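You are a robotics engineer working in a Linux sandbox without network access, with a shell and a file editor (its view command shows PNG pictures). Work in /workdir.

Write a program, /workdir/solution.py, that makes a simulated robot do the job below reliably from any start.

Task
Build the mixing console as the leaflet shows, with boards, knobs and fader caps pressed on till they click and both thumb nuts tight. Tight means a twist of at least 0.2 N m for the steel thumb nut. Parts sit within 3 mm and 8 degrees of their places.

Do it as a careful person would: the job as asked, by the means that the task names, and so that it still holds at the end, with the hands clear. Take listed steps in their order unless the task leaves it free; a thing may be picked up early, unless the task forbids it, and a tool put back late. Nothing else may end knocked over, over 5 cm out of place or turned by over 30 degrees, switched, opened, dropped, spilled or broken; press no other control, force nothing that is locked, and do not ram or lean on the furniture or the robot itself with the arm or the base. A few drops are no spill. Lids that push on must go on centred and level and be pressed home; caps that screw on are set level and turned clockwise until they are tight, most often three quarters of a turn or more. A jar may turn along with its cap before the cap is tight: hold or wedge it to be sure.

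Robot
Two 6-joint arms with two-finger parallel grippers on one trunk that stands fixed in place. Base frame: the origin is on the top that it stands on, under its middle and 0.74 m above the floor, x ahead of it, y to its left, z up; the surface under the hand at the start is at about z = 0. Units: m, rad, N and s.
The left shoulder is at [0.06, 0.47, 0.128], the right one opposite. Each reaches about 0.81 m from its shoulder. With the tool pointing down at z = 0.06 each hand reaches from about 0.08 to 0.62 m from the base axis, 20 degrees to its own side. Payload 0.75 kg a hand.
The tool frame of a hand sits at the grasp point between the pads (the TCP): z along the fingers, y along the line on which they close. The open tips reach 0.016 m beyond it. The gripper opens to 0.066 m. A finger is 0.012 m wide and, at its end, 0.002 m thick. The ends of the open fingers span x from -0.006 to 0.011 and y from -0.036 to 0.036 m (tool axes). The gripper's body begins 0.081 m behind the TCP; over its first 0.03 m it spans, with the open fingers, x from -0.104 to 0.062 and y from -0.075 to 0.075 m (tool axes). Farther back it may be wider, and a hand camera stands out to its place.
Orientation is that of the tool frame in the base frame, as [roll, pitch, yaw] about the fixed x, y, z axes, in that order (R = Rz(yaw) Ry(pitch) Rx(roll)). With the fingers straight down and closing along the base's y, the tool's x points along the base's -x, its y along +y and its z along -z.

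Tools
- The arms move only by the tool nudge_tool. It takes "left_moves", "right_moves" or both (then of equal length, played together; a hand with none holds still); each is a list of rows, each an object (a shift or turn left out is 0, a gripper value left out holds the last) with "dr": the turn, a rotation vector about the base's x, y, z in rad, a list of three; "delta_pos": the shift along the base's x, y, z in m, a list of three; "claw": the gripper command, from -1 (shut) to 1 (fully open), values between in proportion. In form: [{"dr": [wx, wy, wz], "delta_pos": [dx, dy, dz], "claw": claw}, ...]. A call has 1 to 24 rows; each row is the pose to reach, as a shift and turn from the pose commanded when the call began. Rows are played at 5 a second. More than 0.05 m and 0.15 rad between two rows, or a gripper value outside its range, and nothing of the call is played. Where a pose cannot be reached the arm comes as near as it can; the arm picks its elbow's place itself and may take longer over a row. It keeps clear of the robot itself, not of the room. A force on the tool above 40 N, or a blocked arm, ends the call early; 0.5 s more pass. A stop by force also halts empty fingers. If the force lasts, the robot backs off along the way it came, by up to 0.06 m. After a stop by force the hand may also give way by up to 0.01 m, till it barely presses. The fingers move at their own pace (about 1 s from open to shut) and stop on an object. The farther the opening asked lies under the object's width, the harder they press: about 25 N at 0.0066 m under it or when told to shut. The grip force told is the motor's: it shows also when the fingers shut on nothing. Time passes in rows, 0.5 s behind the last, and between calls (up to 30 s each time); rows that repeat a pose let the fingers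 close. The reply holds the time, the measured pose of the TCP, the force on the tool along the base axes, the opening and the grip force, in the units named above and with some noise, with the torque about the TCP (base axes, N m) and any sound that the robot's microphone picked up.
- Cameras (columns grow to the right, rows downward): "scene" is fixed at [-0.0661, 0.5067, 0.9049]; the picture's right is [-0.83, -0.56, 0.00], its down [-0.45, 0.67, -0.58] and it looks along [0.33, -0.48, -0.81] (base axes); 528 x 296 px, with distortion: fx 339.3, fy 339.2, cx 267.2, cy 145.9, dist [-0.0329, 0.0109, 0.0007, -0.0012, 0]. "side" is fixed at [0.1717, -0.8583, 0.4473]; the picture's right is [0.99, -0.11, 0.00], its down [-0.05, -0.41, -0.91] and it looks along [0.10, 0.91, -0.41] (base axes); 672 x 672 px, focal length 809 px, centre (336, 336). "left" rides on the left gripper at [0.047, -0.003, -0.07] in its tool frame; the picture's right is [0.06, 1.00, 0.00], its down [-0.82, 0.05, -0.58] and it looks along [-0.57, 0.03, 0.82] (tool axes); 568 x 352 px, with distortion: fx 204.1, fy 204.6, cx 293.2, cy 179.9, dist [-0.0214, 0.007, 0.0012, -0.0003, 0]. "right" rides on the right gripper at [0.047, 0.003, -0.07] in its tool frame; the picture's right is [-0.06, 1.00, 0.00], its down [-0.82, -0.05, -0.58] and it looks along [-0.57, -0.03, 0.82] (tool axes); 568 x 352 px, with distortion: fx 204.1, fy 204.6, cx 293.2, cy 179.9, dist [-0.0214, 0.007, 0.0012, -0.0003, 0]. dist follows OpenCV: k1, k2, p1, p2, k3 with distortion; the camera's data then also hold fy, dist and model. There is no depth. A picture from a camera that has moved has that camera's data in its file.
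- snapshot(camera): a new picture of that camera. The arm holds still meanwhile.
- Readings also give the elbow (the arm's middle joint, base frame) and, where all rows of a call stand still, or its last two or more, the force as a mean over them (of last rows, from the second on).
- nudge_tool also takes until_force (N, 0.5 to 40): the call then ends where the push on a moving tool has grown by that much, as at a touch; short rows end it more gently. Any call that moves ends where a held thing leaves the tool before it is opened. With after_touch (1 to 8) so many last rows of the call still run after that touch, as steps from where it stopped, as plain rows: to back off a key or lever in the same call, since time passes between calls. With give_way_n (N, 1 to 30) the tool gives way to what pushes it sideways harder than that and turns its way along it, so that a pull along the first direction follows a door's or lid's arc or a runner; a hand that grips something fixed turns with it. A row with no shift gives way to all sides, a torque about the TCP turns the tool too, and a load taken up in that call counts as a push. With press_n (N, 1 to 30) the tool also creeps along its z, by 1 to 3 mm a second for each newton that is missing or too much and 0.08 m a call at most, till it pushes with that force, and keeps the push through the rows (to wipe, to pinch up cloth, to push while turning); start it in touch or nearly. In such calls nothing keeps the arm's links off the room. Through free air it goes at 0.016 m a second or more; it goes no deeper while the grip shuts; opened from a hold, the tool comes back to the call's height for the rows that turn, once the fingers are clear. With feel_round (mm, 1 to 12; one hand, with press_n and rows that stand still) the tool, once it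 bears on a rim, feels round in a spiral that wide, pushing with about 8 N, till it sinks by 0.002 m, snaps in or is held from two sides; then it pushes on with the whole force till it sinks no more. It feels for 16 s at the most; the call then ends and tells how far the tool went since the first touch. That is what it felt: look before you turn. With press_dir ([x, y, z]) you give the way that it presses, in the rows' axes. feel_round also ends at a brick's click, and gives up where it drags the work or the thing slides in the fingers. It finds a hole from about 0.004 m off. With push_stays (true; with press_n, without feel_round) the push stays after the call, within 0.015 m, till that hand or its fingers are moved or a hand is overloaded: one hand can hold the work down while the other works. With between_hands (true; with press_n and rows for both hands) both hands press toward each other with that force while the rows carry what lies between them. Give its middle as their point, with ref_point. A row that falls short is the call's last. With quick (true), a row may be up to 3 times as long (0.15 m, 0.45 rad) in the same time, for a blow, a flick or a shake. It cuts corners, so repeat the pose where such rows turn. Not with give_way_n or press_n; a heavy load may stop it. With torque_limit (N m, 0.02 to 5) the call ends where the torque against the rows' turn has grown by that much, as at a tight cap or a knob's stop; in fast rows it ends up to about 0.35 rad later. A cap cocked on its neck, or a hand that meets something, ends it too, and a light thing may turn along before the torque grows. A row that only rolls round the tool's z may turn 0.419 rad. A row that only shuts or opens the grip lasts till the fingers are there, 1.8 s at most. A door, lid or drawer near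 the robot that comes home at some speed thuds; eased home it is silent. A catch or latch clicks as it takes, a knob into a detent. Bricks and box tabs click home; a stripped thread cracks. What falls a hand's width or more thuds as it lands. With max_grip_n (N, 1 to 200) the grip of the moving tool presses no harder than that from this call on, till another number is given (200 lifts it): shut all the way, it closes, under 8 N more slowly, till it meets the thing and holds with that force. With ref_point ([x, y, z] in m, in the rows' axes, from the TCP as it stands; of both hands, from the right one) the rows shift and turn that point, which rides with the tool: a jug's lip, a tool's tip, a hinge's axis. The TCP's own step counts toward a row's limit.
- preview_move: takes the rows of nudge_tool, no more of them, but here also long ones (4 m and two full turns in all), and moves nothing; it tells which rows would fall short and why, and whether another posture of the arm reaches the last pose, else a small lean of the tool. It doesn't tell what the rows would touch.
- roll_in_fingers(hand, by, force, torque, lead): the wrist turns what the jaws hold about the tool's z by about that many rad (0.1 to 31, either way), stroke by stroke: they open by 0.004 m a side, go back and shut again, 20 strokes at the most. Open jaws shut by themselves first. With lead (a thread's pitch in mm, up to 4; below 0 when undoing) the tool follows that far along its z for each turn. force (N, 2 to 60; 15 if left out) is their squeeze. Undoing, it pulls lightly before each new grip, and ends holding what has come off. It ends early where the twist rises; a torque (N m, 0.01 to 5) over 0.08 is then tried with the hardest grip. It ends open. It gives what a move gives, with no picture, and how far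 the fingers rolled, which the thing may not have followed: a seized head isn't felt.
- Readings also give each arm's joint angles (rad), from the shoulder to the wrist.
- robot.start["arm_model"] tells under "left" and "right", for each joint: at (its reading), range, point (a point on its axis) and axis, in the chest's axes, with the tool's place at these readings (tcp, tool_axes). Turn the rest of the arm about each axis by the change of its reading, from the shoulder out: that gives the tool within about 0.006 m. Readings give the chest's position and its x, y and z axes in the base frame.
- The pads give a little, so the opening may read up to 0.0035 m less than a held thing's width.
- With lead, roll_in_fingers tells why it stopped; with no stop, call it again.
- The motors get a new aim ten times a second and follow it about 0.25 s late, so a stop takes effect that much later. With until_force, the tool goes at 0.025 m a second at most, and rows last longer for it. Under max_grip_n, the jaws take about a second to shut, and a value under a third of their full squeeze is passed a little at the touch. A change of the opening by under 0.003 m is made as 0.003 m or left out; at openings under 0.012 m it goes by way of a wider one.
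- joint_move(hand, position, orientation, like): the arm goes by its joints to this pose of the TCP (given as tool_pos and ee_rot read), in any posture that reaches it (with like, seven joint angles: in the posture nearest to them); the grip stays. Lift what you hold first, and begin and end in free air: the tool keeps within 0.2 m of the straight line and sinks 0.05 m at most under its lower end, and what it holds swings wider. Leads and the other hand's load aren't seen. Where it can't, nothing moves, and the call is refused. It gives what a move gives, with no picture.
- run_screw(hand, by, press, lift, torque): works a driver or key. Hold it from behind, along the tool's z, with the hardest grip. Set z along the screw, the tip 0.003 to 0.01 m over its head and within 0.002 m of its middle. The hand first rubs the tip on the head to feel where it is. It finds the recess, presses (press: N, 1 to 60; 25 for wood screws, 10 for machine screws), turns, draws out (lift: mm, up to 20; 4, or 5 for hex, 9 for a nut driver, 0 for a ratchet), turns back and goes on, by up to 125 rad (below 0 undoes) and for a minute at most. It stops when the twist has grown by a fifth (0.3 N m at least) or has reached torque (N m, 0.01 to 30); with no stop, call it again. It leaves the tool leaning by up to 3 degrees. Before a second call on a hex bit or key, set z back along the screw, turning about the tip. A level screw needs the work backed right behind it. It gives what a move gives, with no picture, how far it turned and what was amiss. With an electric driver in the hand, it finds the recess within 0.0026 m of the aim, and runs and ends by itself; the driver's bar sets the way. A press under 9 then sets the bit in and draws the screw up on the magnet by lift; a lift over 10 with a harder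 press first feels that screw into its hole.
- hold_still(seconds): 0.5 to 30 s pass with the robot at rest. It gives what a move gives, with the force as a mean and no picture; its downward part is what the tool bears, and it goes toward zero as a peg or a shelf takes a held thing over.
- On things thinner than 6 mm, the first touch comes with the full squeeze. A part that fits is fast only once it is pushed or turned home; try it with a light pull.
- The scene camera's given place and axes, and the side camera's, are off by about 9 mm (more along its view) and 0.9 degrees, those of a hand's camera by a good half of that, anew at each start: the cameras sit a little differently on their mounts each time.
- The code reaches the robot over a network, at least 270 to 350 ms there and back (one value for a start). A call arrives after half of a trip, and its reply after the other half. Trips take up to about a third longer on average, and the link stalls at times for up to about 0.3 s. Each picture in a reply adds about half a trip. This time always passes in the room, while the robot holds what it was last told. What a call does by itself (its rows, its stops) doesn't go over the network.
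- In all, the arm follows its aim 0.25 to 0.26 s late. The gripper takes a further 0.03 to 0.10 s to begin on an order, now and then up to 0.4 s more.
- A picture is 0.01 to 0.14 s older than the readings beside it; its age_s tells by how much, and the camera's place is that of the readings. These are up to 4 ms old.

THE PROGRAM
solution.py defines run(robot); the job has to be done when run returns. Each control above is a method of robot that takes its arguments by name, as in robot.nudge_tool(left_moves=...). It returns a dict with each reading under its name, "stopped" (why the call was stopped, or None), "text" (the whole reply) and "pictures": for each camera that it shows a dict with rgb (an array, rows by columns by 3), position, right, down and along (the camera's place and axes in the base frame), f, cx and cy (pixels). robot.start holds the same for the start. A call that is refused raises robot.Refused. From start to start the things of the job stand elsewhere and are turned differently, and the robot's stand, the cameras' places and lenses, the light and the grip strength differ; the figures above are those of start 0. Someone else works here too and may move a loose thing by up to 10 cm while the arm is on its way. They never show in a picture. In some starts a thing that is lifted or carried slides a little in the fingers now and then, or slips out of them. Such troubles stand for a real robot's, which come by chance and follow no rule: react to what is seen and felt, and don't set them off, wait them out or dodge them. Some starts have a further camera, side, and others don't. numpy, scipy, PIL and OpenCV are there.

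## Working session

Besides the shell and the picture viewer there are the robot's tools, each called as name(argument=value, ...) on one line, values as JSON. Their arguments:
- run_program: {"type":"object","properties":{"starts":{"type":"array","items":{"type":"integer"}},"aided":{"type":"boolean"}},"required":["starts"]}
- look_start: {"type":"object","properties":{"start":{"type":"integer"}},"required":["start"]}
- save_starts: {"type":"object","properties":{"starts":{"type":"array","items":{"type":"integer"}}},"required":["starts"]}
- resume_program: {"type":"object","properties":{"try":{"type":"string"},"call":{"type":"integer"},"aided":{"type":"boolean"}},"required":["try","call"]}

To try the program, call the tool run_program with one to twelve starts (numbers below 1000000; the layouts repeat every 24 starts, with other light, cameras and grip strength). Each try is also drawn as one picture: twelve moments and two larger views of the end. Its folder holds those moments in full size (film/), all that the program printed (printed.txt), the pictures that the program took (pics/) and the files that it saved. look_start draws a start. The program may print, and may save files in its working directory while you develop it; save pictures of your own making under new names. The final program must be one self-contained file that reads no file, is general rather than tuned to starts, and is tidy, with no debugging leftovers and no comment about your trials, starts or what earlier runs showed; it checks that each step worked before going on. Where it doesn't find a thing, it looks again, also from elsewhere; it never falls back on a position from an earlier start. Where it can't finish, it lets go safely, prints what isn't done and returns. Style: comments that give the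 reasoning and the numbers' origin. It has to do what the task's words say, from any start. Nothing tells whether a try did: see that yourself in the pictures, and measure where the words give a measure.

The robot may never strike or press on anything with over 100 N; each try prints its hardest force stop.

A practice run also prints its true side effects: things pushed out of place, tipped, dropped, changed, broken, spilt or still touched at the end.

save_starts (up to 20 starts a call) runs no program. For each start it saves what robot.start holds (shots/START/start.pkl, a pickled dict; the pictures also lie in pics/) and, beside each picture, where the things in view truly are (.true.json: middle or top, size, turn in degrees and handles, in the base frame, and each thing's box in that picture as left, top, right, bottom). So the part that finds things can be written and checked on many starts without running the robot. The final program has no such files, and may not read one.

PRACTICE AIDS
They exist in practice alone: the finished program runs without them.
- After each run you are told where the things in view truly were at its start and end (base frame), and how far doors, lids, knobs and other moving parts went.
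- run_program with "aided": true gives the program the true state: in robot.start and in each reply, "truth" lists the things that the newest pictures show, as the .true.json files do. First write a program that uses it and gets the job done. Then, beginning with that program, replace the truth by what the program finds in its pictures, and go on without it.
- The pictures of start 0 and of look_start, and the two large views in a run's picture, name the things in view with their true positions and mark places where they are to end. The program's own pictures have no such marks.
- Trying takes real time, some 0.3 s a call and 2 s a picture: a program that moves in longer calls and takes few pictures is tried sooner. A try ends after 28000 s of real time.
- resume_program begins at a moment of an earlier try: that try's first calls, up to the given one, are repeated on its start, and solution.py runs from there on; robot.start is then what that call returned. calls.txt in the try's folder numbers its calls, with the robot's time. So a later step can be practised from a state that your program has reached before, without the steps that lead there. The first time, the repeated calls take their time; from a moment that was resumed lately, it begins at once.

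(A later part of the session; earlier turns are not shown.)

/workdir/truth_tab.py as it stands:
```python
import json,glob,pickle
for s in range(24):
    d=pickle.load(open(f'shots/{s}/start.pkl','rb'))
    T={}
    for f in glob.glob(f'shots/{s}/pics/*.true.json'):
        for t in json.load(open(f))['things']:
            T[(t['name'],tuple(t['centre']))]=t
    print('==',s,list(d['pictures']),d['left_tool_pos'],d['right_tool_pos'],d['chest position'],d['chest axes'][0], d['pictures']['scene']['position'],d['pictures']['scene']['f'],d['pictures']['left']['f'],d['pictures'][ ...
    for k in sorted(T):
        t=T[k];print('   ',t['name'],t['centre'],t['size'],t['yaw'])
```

View /workdir/v/m_side.png

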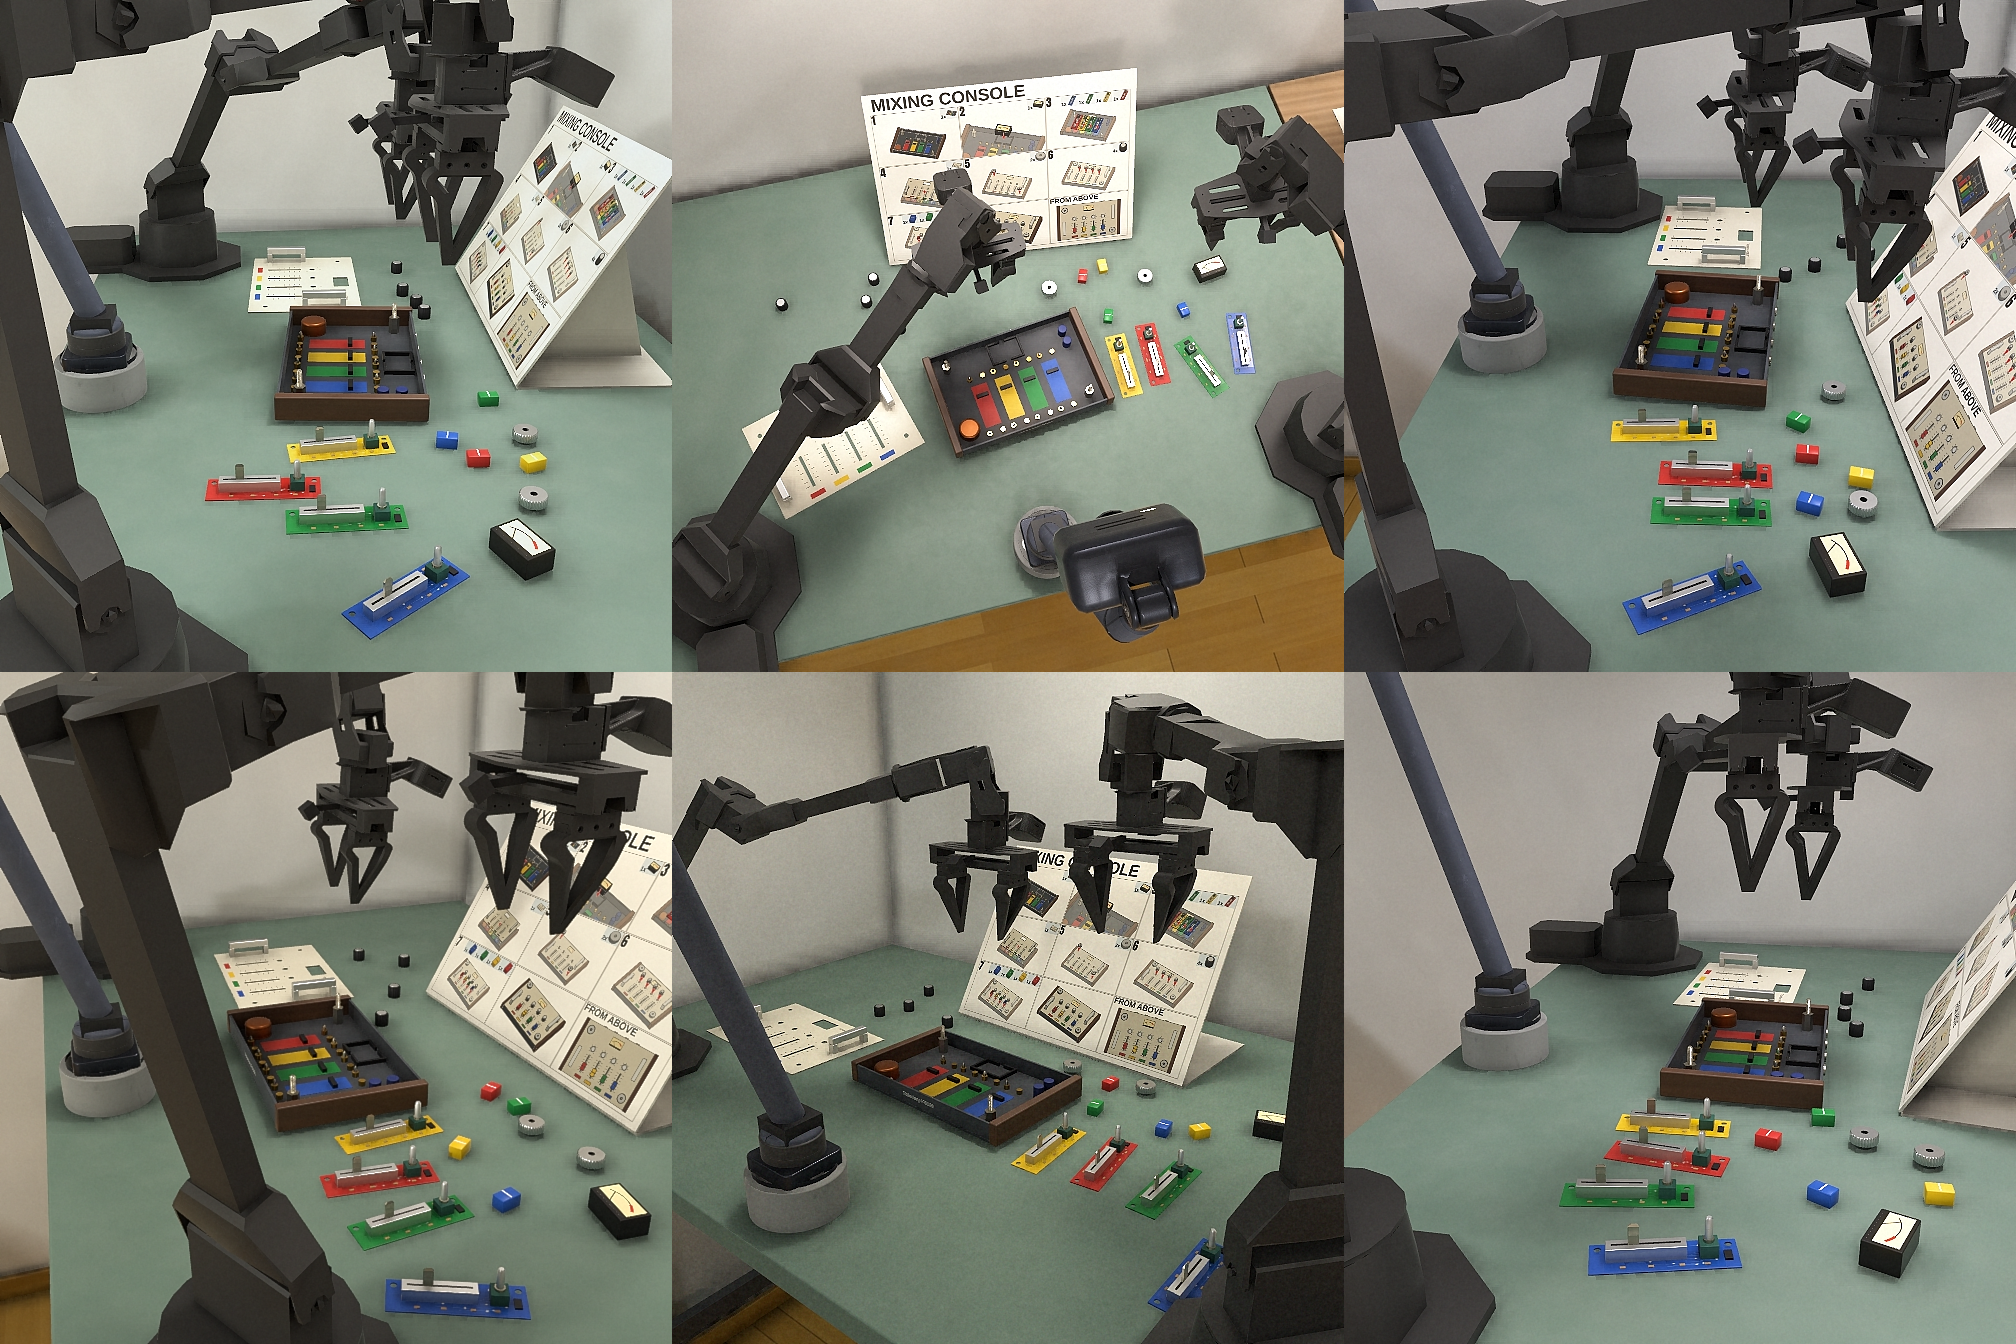

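View /workdir/v/m_scene.png

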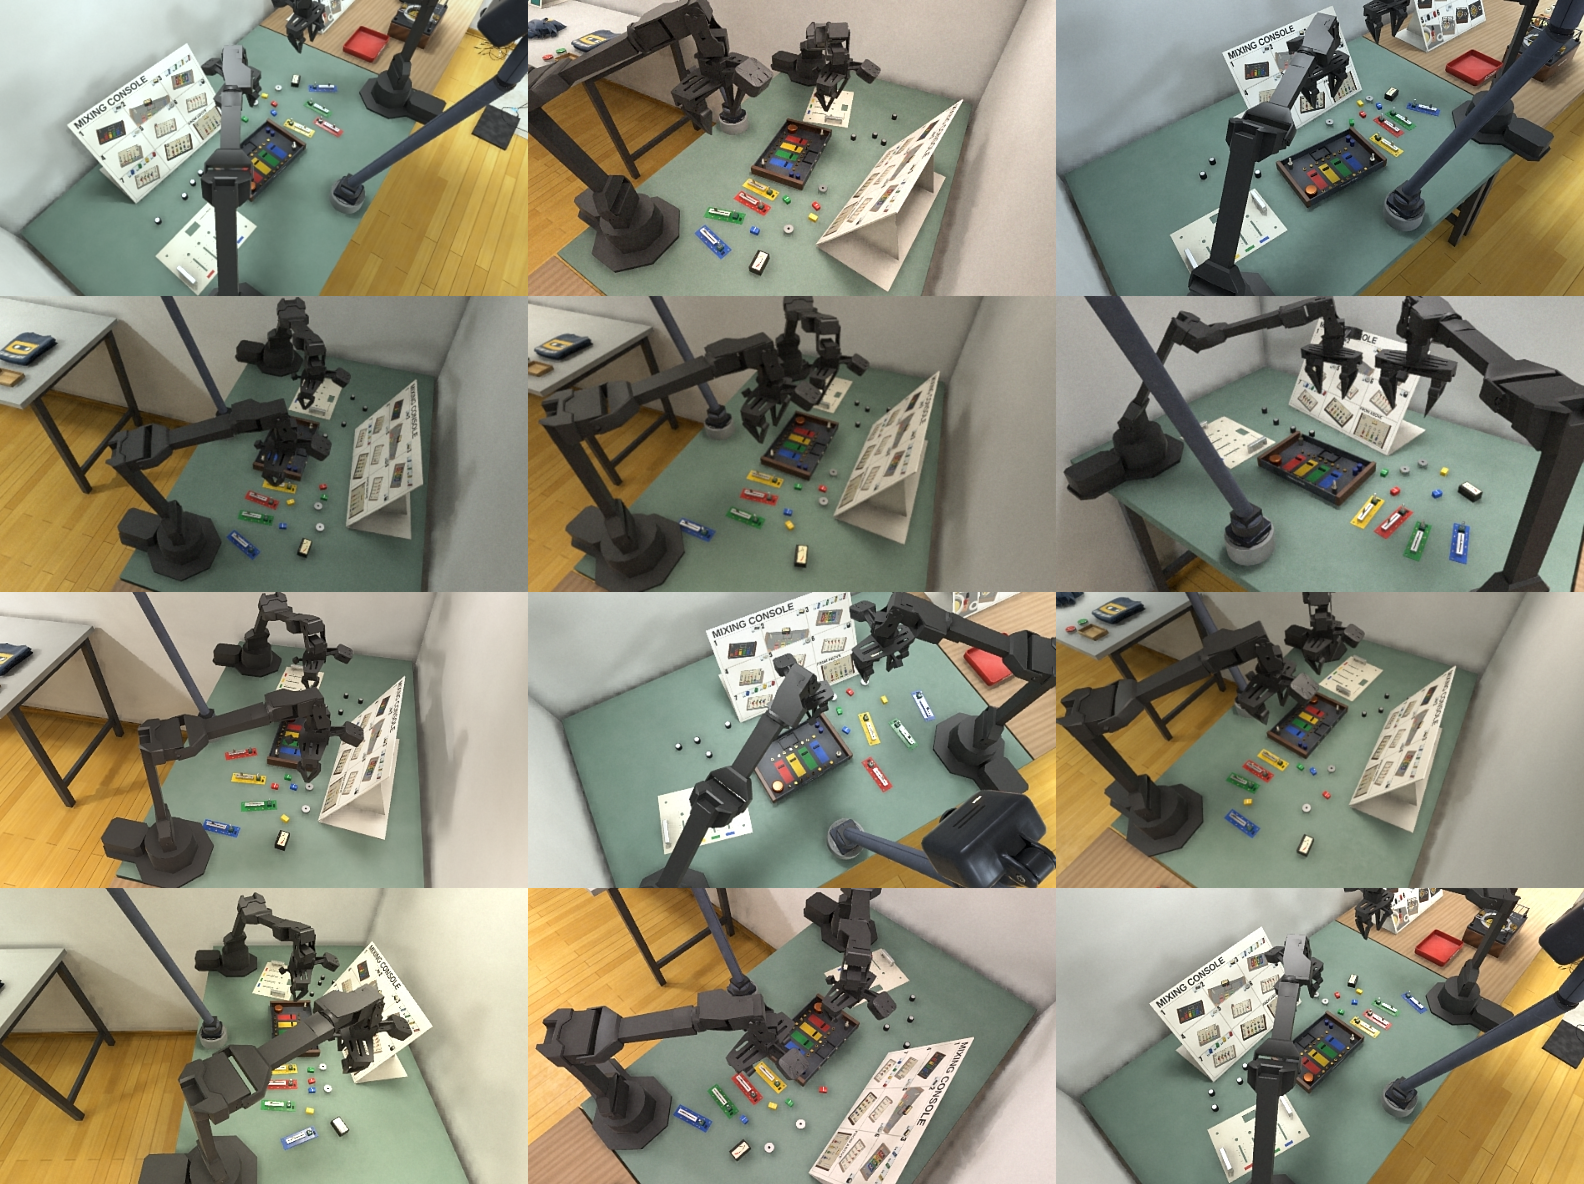

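View /workdir/v/m_left.png

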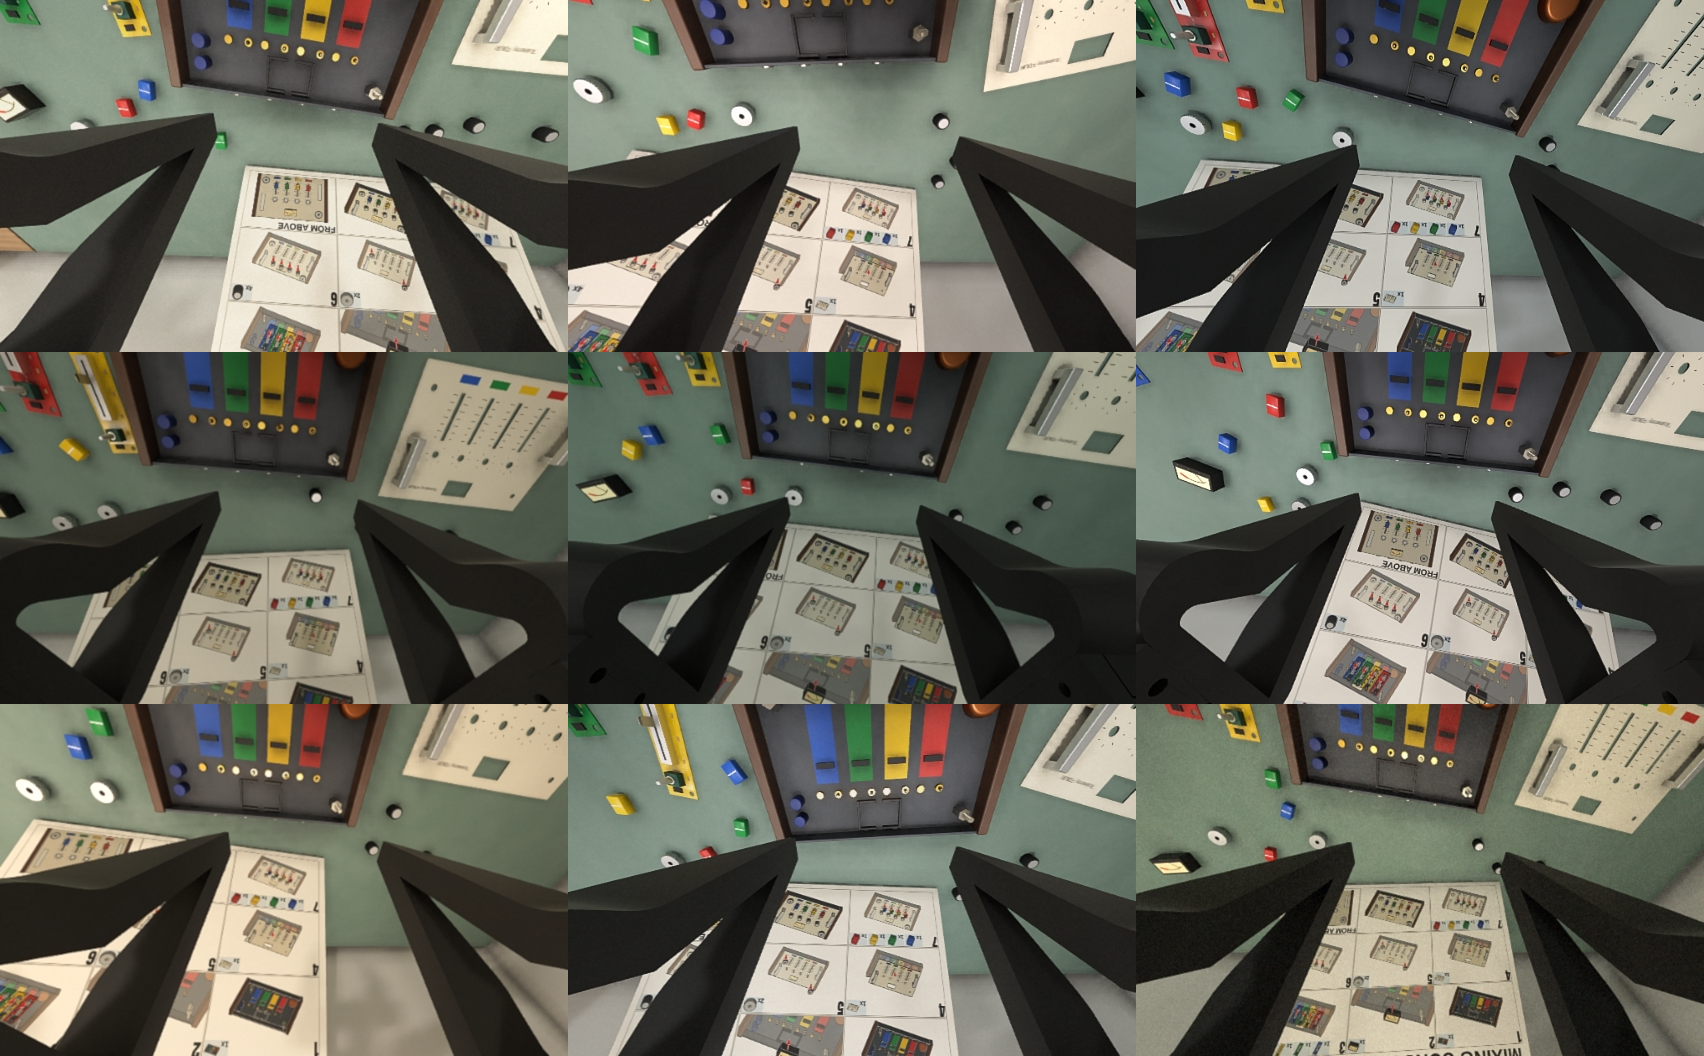

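```bash
cd /workdir; cat > lay.py <<'E'
import json,glob,pickle,cv2,numpy as np
from scipy.spatial.transform import Rotation as Ro
ims=[]
col={'red':(0,0,255),'yel':(0,200,220),'gre':(0,160,0),'blu':(255,0,0)}
for s in range(24):
    d=pickle.load(open(f'shots/{s}/start.pkl','rb'))
    T={}
    for f in glob.glob(f'shots/{s}/pics/*.true.json'):
        for t in json.load(open(f))['things']:
            T[(t['name'],tuple(t['centre']))]=t
    im=np.full((300,500,3),255,np.uint8)
    P=lambda x,y:(int(250-y*450),int(290-x*450))
    for t in T.values():
        a=np.radians(t['yaw']);R=np.array([[np.cos(a),-np.sin(a)],[np.sin(a),np.cos(a)]])
        pts=[P(*(np.array(t['centre'][:2])+R@(np.array(t['size'][:2])*k/2))) for k in np.array([[1,1],[1,-1],[-1,-1],[-1,1]])]
        cv2.polylines(im,[np.array(pts)],True,col.get(t['name'][:3],(0,0,0)),1)
    for y in (.47,-.47,0): cv2.circle(im,P(.06 if y else 0,y),8,(128,128,128),-1)
    cv2.putText(im,str(s),(5,20),0,.6,(0,0,0)); cv2.rectangle(im,(0,0),(499,299),(0,0,0))
    ims.append(im)
    out=[]
    for h in ('left','right'):
        p=d['pictures'][h];R=Ro.from_euler('xyz',d[h+'_ee_rot']).as_matrix()
        out+=[np.round(R.T@(p['position']-d[h+'_tool_pos']),4),np.round(R.T@p['along'],3),np.round(R.T@p['right'],3),p['cx'],p['cy']]
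    print(s,len(T),*out)
cv2.imwrite('v/lay.png',np.vstack([np.hstack(ims[i:i+4]) for i in range(0,24,4)]))
E
python3 lay.py
```

```text
0 16 [ 0.0471 -0.0031 -0.0694] [-0.575  0.032  0.817] [0.059 0.998 0.002] 293.2 179.9 [ 0.0458  0.0026 -0.0705] [-0.575 -0.036  0.817] [-0.06   0.998  0.002] 293.2 179.9
1 16 [ 0.0476 -0.0024 -0.0696] [-0.574  0.032  0.818] [0.058 0.998 0.002] 293.2 179.9 [ 0.0486  0.002  -0.0706] [-0.573 -0.035  0.819] [-0.059  0.998  0.002] 293.2 179.9
2 16 [ 0.048  -0.0029 -0.0696] [-0.572  0.033  0.819] [0.058 0.998 0.   ] 293.2 179.9 [ 0.0481  0.0016 -0.0702] [-0.574 -0.035  0.818] [-0.061  0.998  0.   ] 293.2 179.9
3 16 [ 0.0475 -0.0034 -0.0694] [-0.574  0.034  0.818] [0.059 0.998 0.   ] 293.2 179.9 [ 0.0469  0.0013 -0.0704] [-0.574 -0.034  0.818] [-0.059  0.998  0.001] 293.2 179.9
4 16 [ 0.0471 -0.0027 -0.0693] [-0.575  0.033  0.818] [0.06  0.998 0.002] 293.2 179.9 [ 0.0468  0.0039 -0.0702] [-0.575 -0.035  0.817] [-0.06   0.998  0.001] 293.2 179.9
5 16 [ 0.0476 -0.0034 -0.0694] [-0.575  0.035  0.818] [ 0.061  0.998 -0.001] 293.2 179.9 [ 0.0464  0.0017 -0.0704] [-0.574 -0.034  0.818] [-0.06   0.998 -0.001] 293.2 179.9
6 16 [ 0.0471 -0.0031 -0.0698] [-0.573  0.035  0.819] [ 0.059  0.998 -0.001] 293.2 179.9 [ 0.0458  0.0027 -0.0705] [-0.573 -0.034  0.819] [-0.059  0.998 -0.   ] 293.2 179.9
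7 16 [ 0.0469 -0.0029 -0.0696] [-0.575  0.034  0.817] [ 0.059  0.998 -0.   ] 293.2 179.9 [ 0.0465  0.0044 -0.0705] [-0.574 -0.034  0.818] [-0.06   0.998 -0.   ] 293.2 179.9
8 16 [ 0.0476 -0.0024 -0.0694] [-0.574  0.034  0.818] [0.06  0.998 0.001] 293.2 179.9 [ 0.0487  0.003  -0.0702] [-0.574 -0.036  0.818] [-0.06   0.998  0.002] 293.2 179.9
9 16 [ 0.0475 -0.0021 -0.0694] [-0.574  0.033  0.818] [0.059 0.998 0.001] 293.2 179.9 [ 0.0489  0.0034 -0.0704] [-0.574 -0.036  0.818] [-0.061  0.998  0.001] 293.2 179.9
10 16 [ 0.0469 -0.003  -0.0697] [-0.573  0.034  0.819] [ 0.06   0.998 -0.   ] 293.2 179.9 [ 0.046   0.0033 -0.0705] [-0.573 -0.035  0.818] [-0.062  0.998 -0.   ] 293.2 179.9
11 16 [ 0.0478 -0.0027 -0.0696] [-0.574  0.034  0.818] [ 0.058  0.998 -0.   ] 293.2 179.9 [ 0.0486  0.0026 -0.0702] [-0.574 -0.035  0.818] [-0.061  0.998 -0.   ] 293.2 179.9
12 16 [ 0.0471 -0.003  -0.0698] [-0.573  0.035  0.819] [0.062 0.998 0.   ] 293.2 179.9 [ 0.0466  0.0042 -0.0705] [-0.574 -0.035  0.818] [-0.059  0.998  0.001] 293.2 179.9
13 16 [ 0.047  -0.0028 -0.0694] [-0.574  0.035  0.818] [0.061 0.998 0.001] 293.2 179.9 [ 0.0475  0.0044 -0.07  ] [-0.574 -0.033  0.818] [-0.057  0.998  0.001] 293.2 179.9
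14 16 [ 0.0474 -0.0031 -0.0694] [-0.572  0.034  0.819] [0.059 0.998 0.   ] 293.2 179.9 [ 0.0462  0.0013 -0.0694] [-0.573 -0.034  0.819] [-0.06   0.998 -0.001] 293.2 179.9
15 16 [ 0.0467 -0.0033 -0.0692] [-0.574  0.033  0.818] [0.058 0.998 0.001] 293.2 179.9 [ 0.0443  0.0027 -0.0681] [-0.574 -0.036  0.818] [-0.061  0.998  0.002] 293.2 179.9
16 16 [ 0.0473 -0.0023 -0.0696] [-0.573  0.035  0.819] [0.061 0.998 0.001] 293.2 179.9 [ 0.0488  0.0037 -0.0704] [-0.574 -0.034  0.818] [-0.059  0.998 -0.   ] 293.2 179.9
17 16 [ 0.0469 -0.0029 -0.0695] [-0.574  0.037  0.818] [ 0.06   0.998 -0.003] 293.2 179.9 [ 0.0472  0.0041 -0.0704] [-0.573 -0.034  0.819] [-0.06   0.998 -0.001] 293.2 179.9
18 16 [ 0.0473 -0.0032 -0.0695] [-0.573  0.035  0.819] [ 0.061  0.998 -0.   ] 293.2 179.9 [ 0.0466  0.0016 -0.0701] [-0.574 -0.034  0.819] [-0.059  0.998 -0.   ] 293.2 179.9
19 16 [ 0.0471 -0.0028 -0.0693] [-0.574  0.036  0.818] [ 0.06   0.998 -0.002] 293.2 179.9 [ 0.0476  0.0038 -0.0701] [-0.574 -0.034  0.818] [-0.059  0.998 -0.001] 293.2 179.9
20 16 [ 0.0473 -0.0024 -0.0694] [-0.573  0.034  0.819] [ 0.059  0.998 -0.   ] 293.2 179.9 [ 0.0484  0.003  -0.0707] [-0.573 -0.034  0.819] [-0.061  0.998 -0.001] 293.2 179.9
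21 16 [ 0.047  -0.0028 -0.0697] [-0.572  0.034  0.819] [ 0.059  0.998 -0.001] 293.2 179.9 [ 0.0473  0.004  -0.0703] [-0.573 -0.035  0.819] [-0.06   0.998  0.   ] 293.2 179.9
22 16 [ 0.0478 -0.0028 -0.0697] [-0.574  0.035  0.819] [0.06  0.998 0.   ] 293.2 179.9 [ 0.0486  0.0023 -0.0706] [-0.574 -0.035  0.819] [-0.06   0.998  0.   ] 293.2 179.9
23 16 [ 0.0473 -0.0021 -0.0699] [-0.574  0.032  0.818] [0.06  0.998 0.003] 293.2 179.9 [ 0.048   0.0034 -0.0701] [-0.574 -0.036  0.818] [-0.06   0.998  0.001] 293.2 179.9
```

View /workdir/v/lay.png

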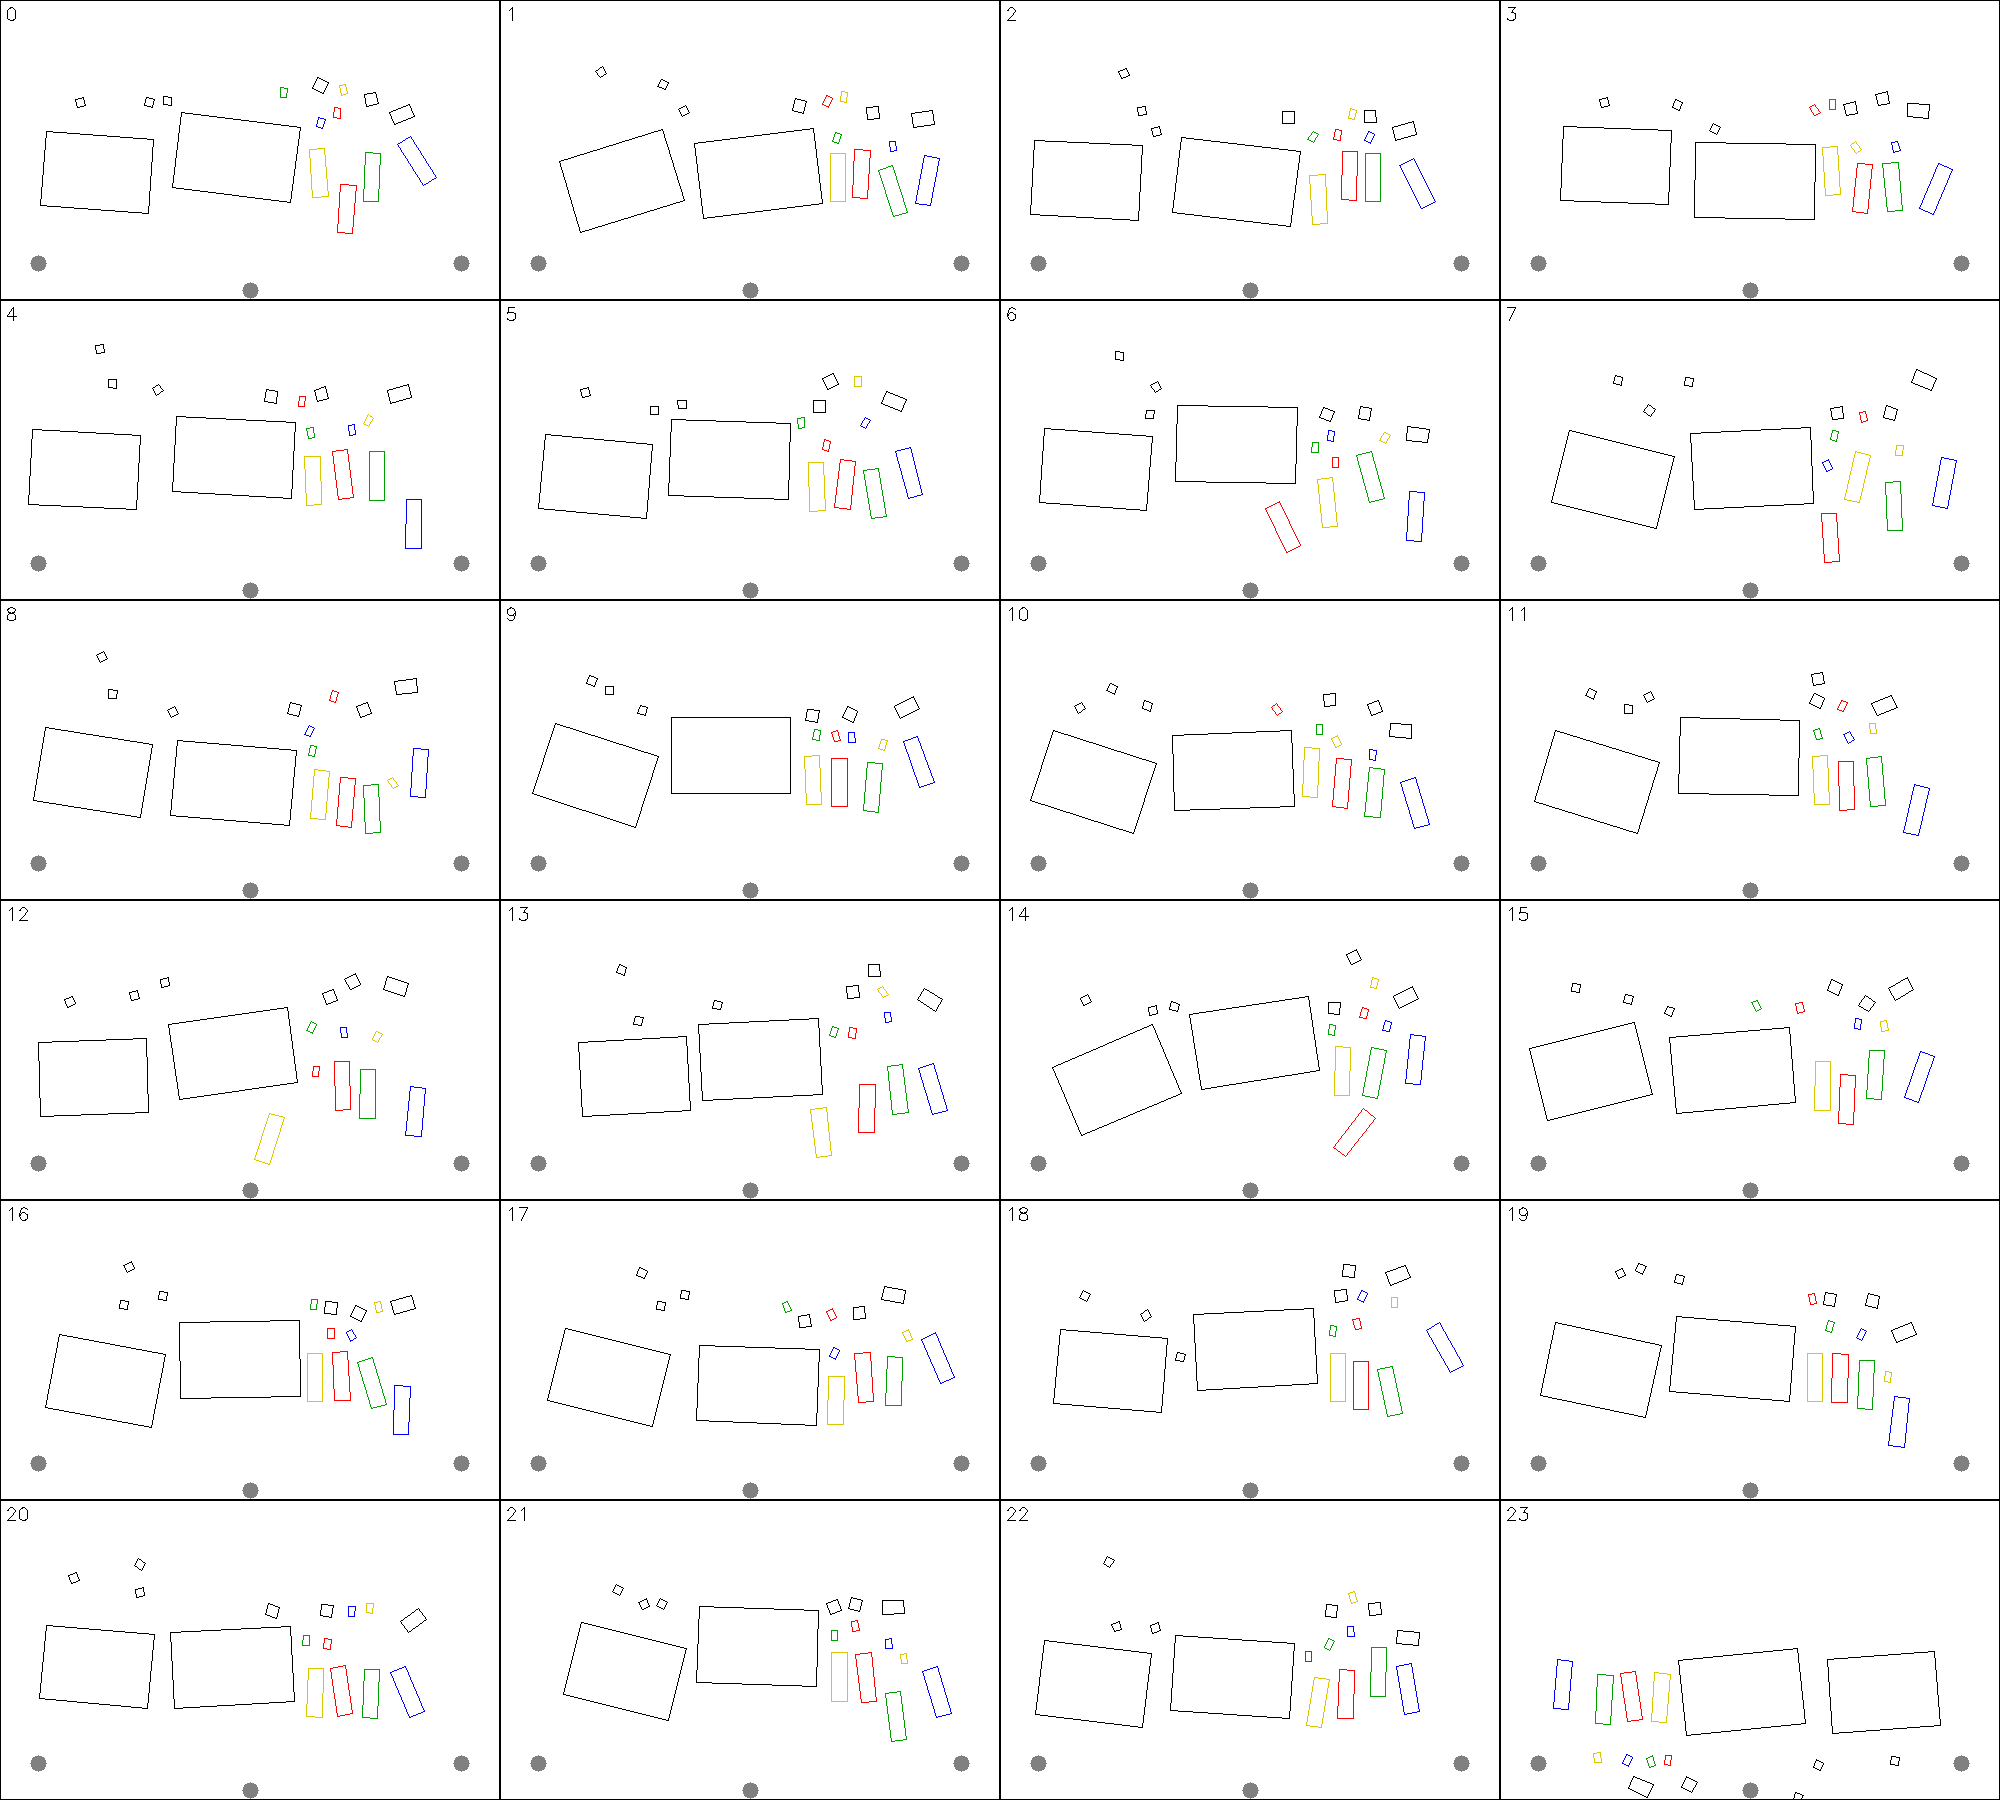

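```bash
cd /workdir; python3 -c "
import cv2,numpy as np
rows=[]
for s in (13,21,23):
    a=cv2.imread(f'shots/{s}/pics/000_side.png')
    b=cv2.resize(cv2.imread(f'shots/{s}/pics/000_scene.png'),(1199,672),interpolation=cv2.INTER_CUBIC)
    rows.append(np.hstack([a,b]))
cv2.imwrite('v/a.png',np.vstack(rows))
"; python3 truth_tab.py | grep -A17 '== 23'
```

```text
== 23 ['scene', 'right', 'left', 'side'] [0.2733, 0.3618, 0.3136] [0.396, -0.4698, 0.2048] [0.0, 0.0001, 0.1279] [1.0, 0.0, 0.0] [ 0.3711 -0.0982  1.0961] 389.1 204.1 (352, 568, 3)
    blue channel board [0.234, 0.416, 0.016] [0.034, 0.108, 0.032] 85.0
    blue fader cap [0.065, 0.272, 0.007] [0.014, 0.022, 0.013] 65.0
    console case [0.218, 0.017, 0.024] [0.266, 0.168, 0.048] 96.0
    console knob [-0.018, -0.107, 0.009] [0.018, 0.018, 0.017] 71.0
    console knob [0.055, -0.152, 0.009] [0.018, 0.018, 0.017] 67.0
    console knob [0.065, -0.323, 0.009] [0.018, 0.018, 0.017] 82.0
    faceplate [0.217, -0.297, 0.014] [0.24, 0.165, 0.027] 94.0
    green channel board [0.201, 0.324, 0.016] [0.034, 0.108, 0.032] 87.0
    green fader cap [0.063, 0.22, 0.007] [0.014, 0.022, 0.013] 112.0
    needle meter [0.007, 0.243, 0.011] [0.048, 0.03, 0.021] 67.0
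    red channel board [0.208, 0.264, 0.016] [0.034, 0.108, 0.032] 98.0
    red fader cap [0.066, 0.182, 0.007] [0.014, 0.022, 0.013] 85.0
    steel thumb nut [-0.053, 0.237, 0.007] [0.026, 0.026, 0.014] 67.0
    steel thumb nut [0.012, 0.135, 0.007] [0.026, 0.026, 0.014] 62.0
    yellow channel board [0.205, 0.198, 0.016] [0.034, 0.108, 0.032] 86.0
    yellow fader cap [0.072, 0.339, 0.007] [0.014, 0.022, 0.013] 96.0
```

View /workdir/v/a.png

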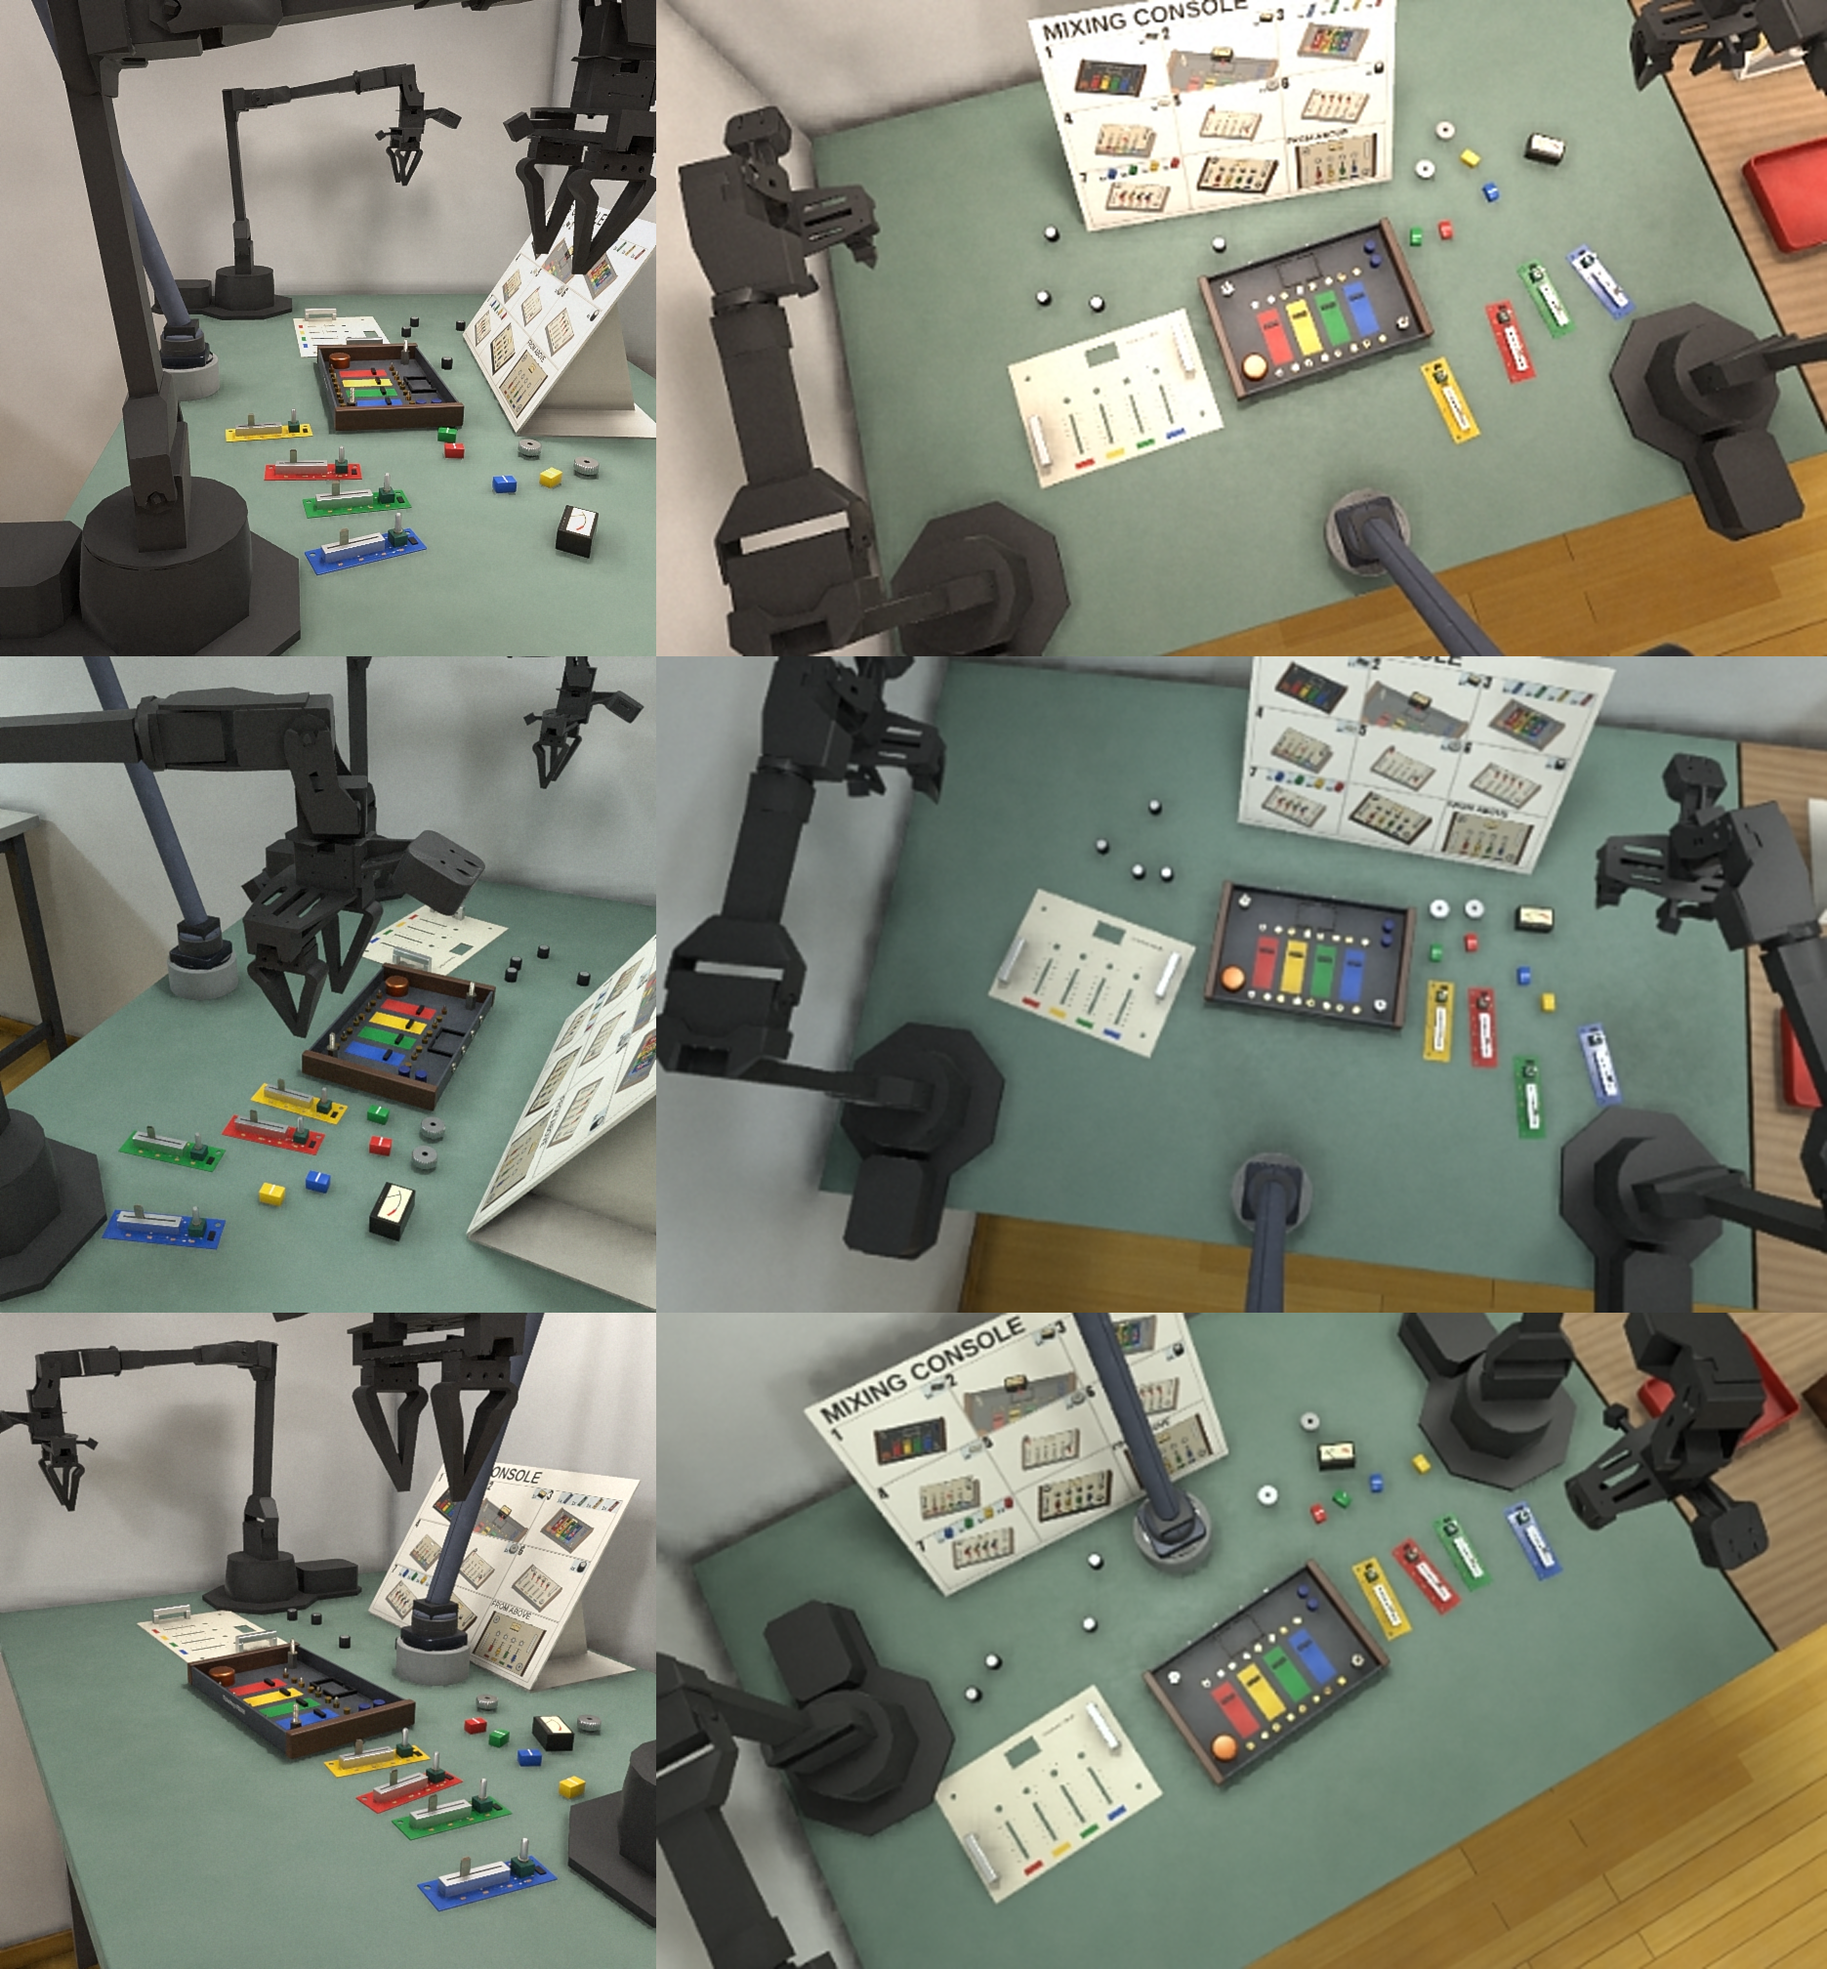

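save_starts(starts=[47,71,24,25,37,45,95,119])

```text
shots/47: start.pkl, pics/000_scene.true.json, pics/000_right.true.json, pics/000_left.true.json, pics/000_side.true.json
shots/71: start.pkl, pics/000_scene.true.json, pics/000_right.true.json, pics/000_left.true.json, pics/000_side.true.json
shots/24: start.pkl, pics/000_scene.true.json, pics/000_right.true.json, pics/000_left.true.json, pics/000_side.true.json
shots/25: start.pkl, pics/000_scene.true.json, pics/000_right.true.json, pics/000_left.true.json, pics/000_side.true.json
shots/37: start.pkl, pics/000_scene.true.json, pics/000_right.true.json, pics/000_left.true.json, pics/000_side.true.json
shots/45: start.pkl, pics/000_scene.true.json, pics/000_right.true.json, pics/000_left.true.json, pics/000_side.true.json
shots/95: start.pkl, pics/000_scene.true.json, pics/000_right.true.json, pics/000_left.true.json, pics/000_side.true.json
shots/119: start.pkl, pics/000_scene.true.json, pics/000_right.true.json, pics/000_left.true.json, pics/000_side.true.json
```

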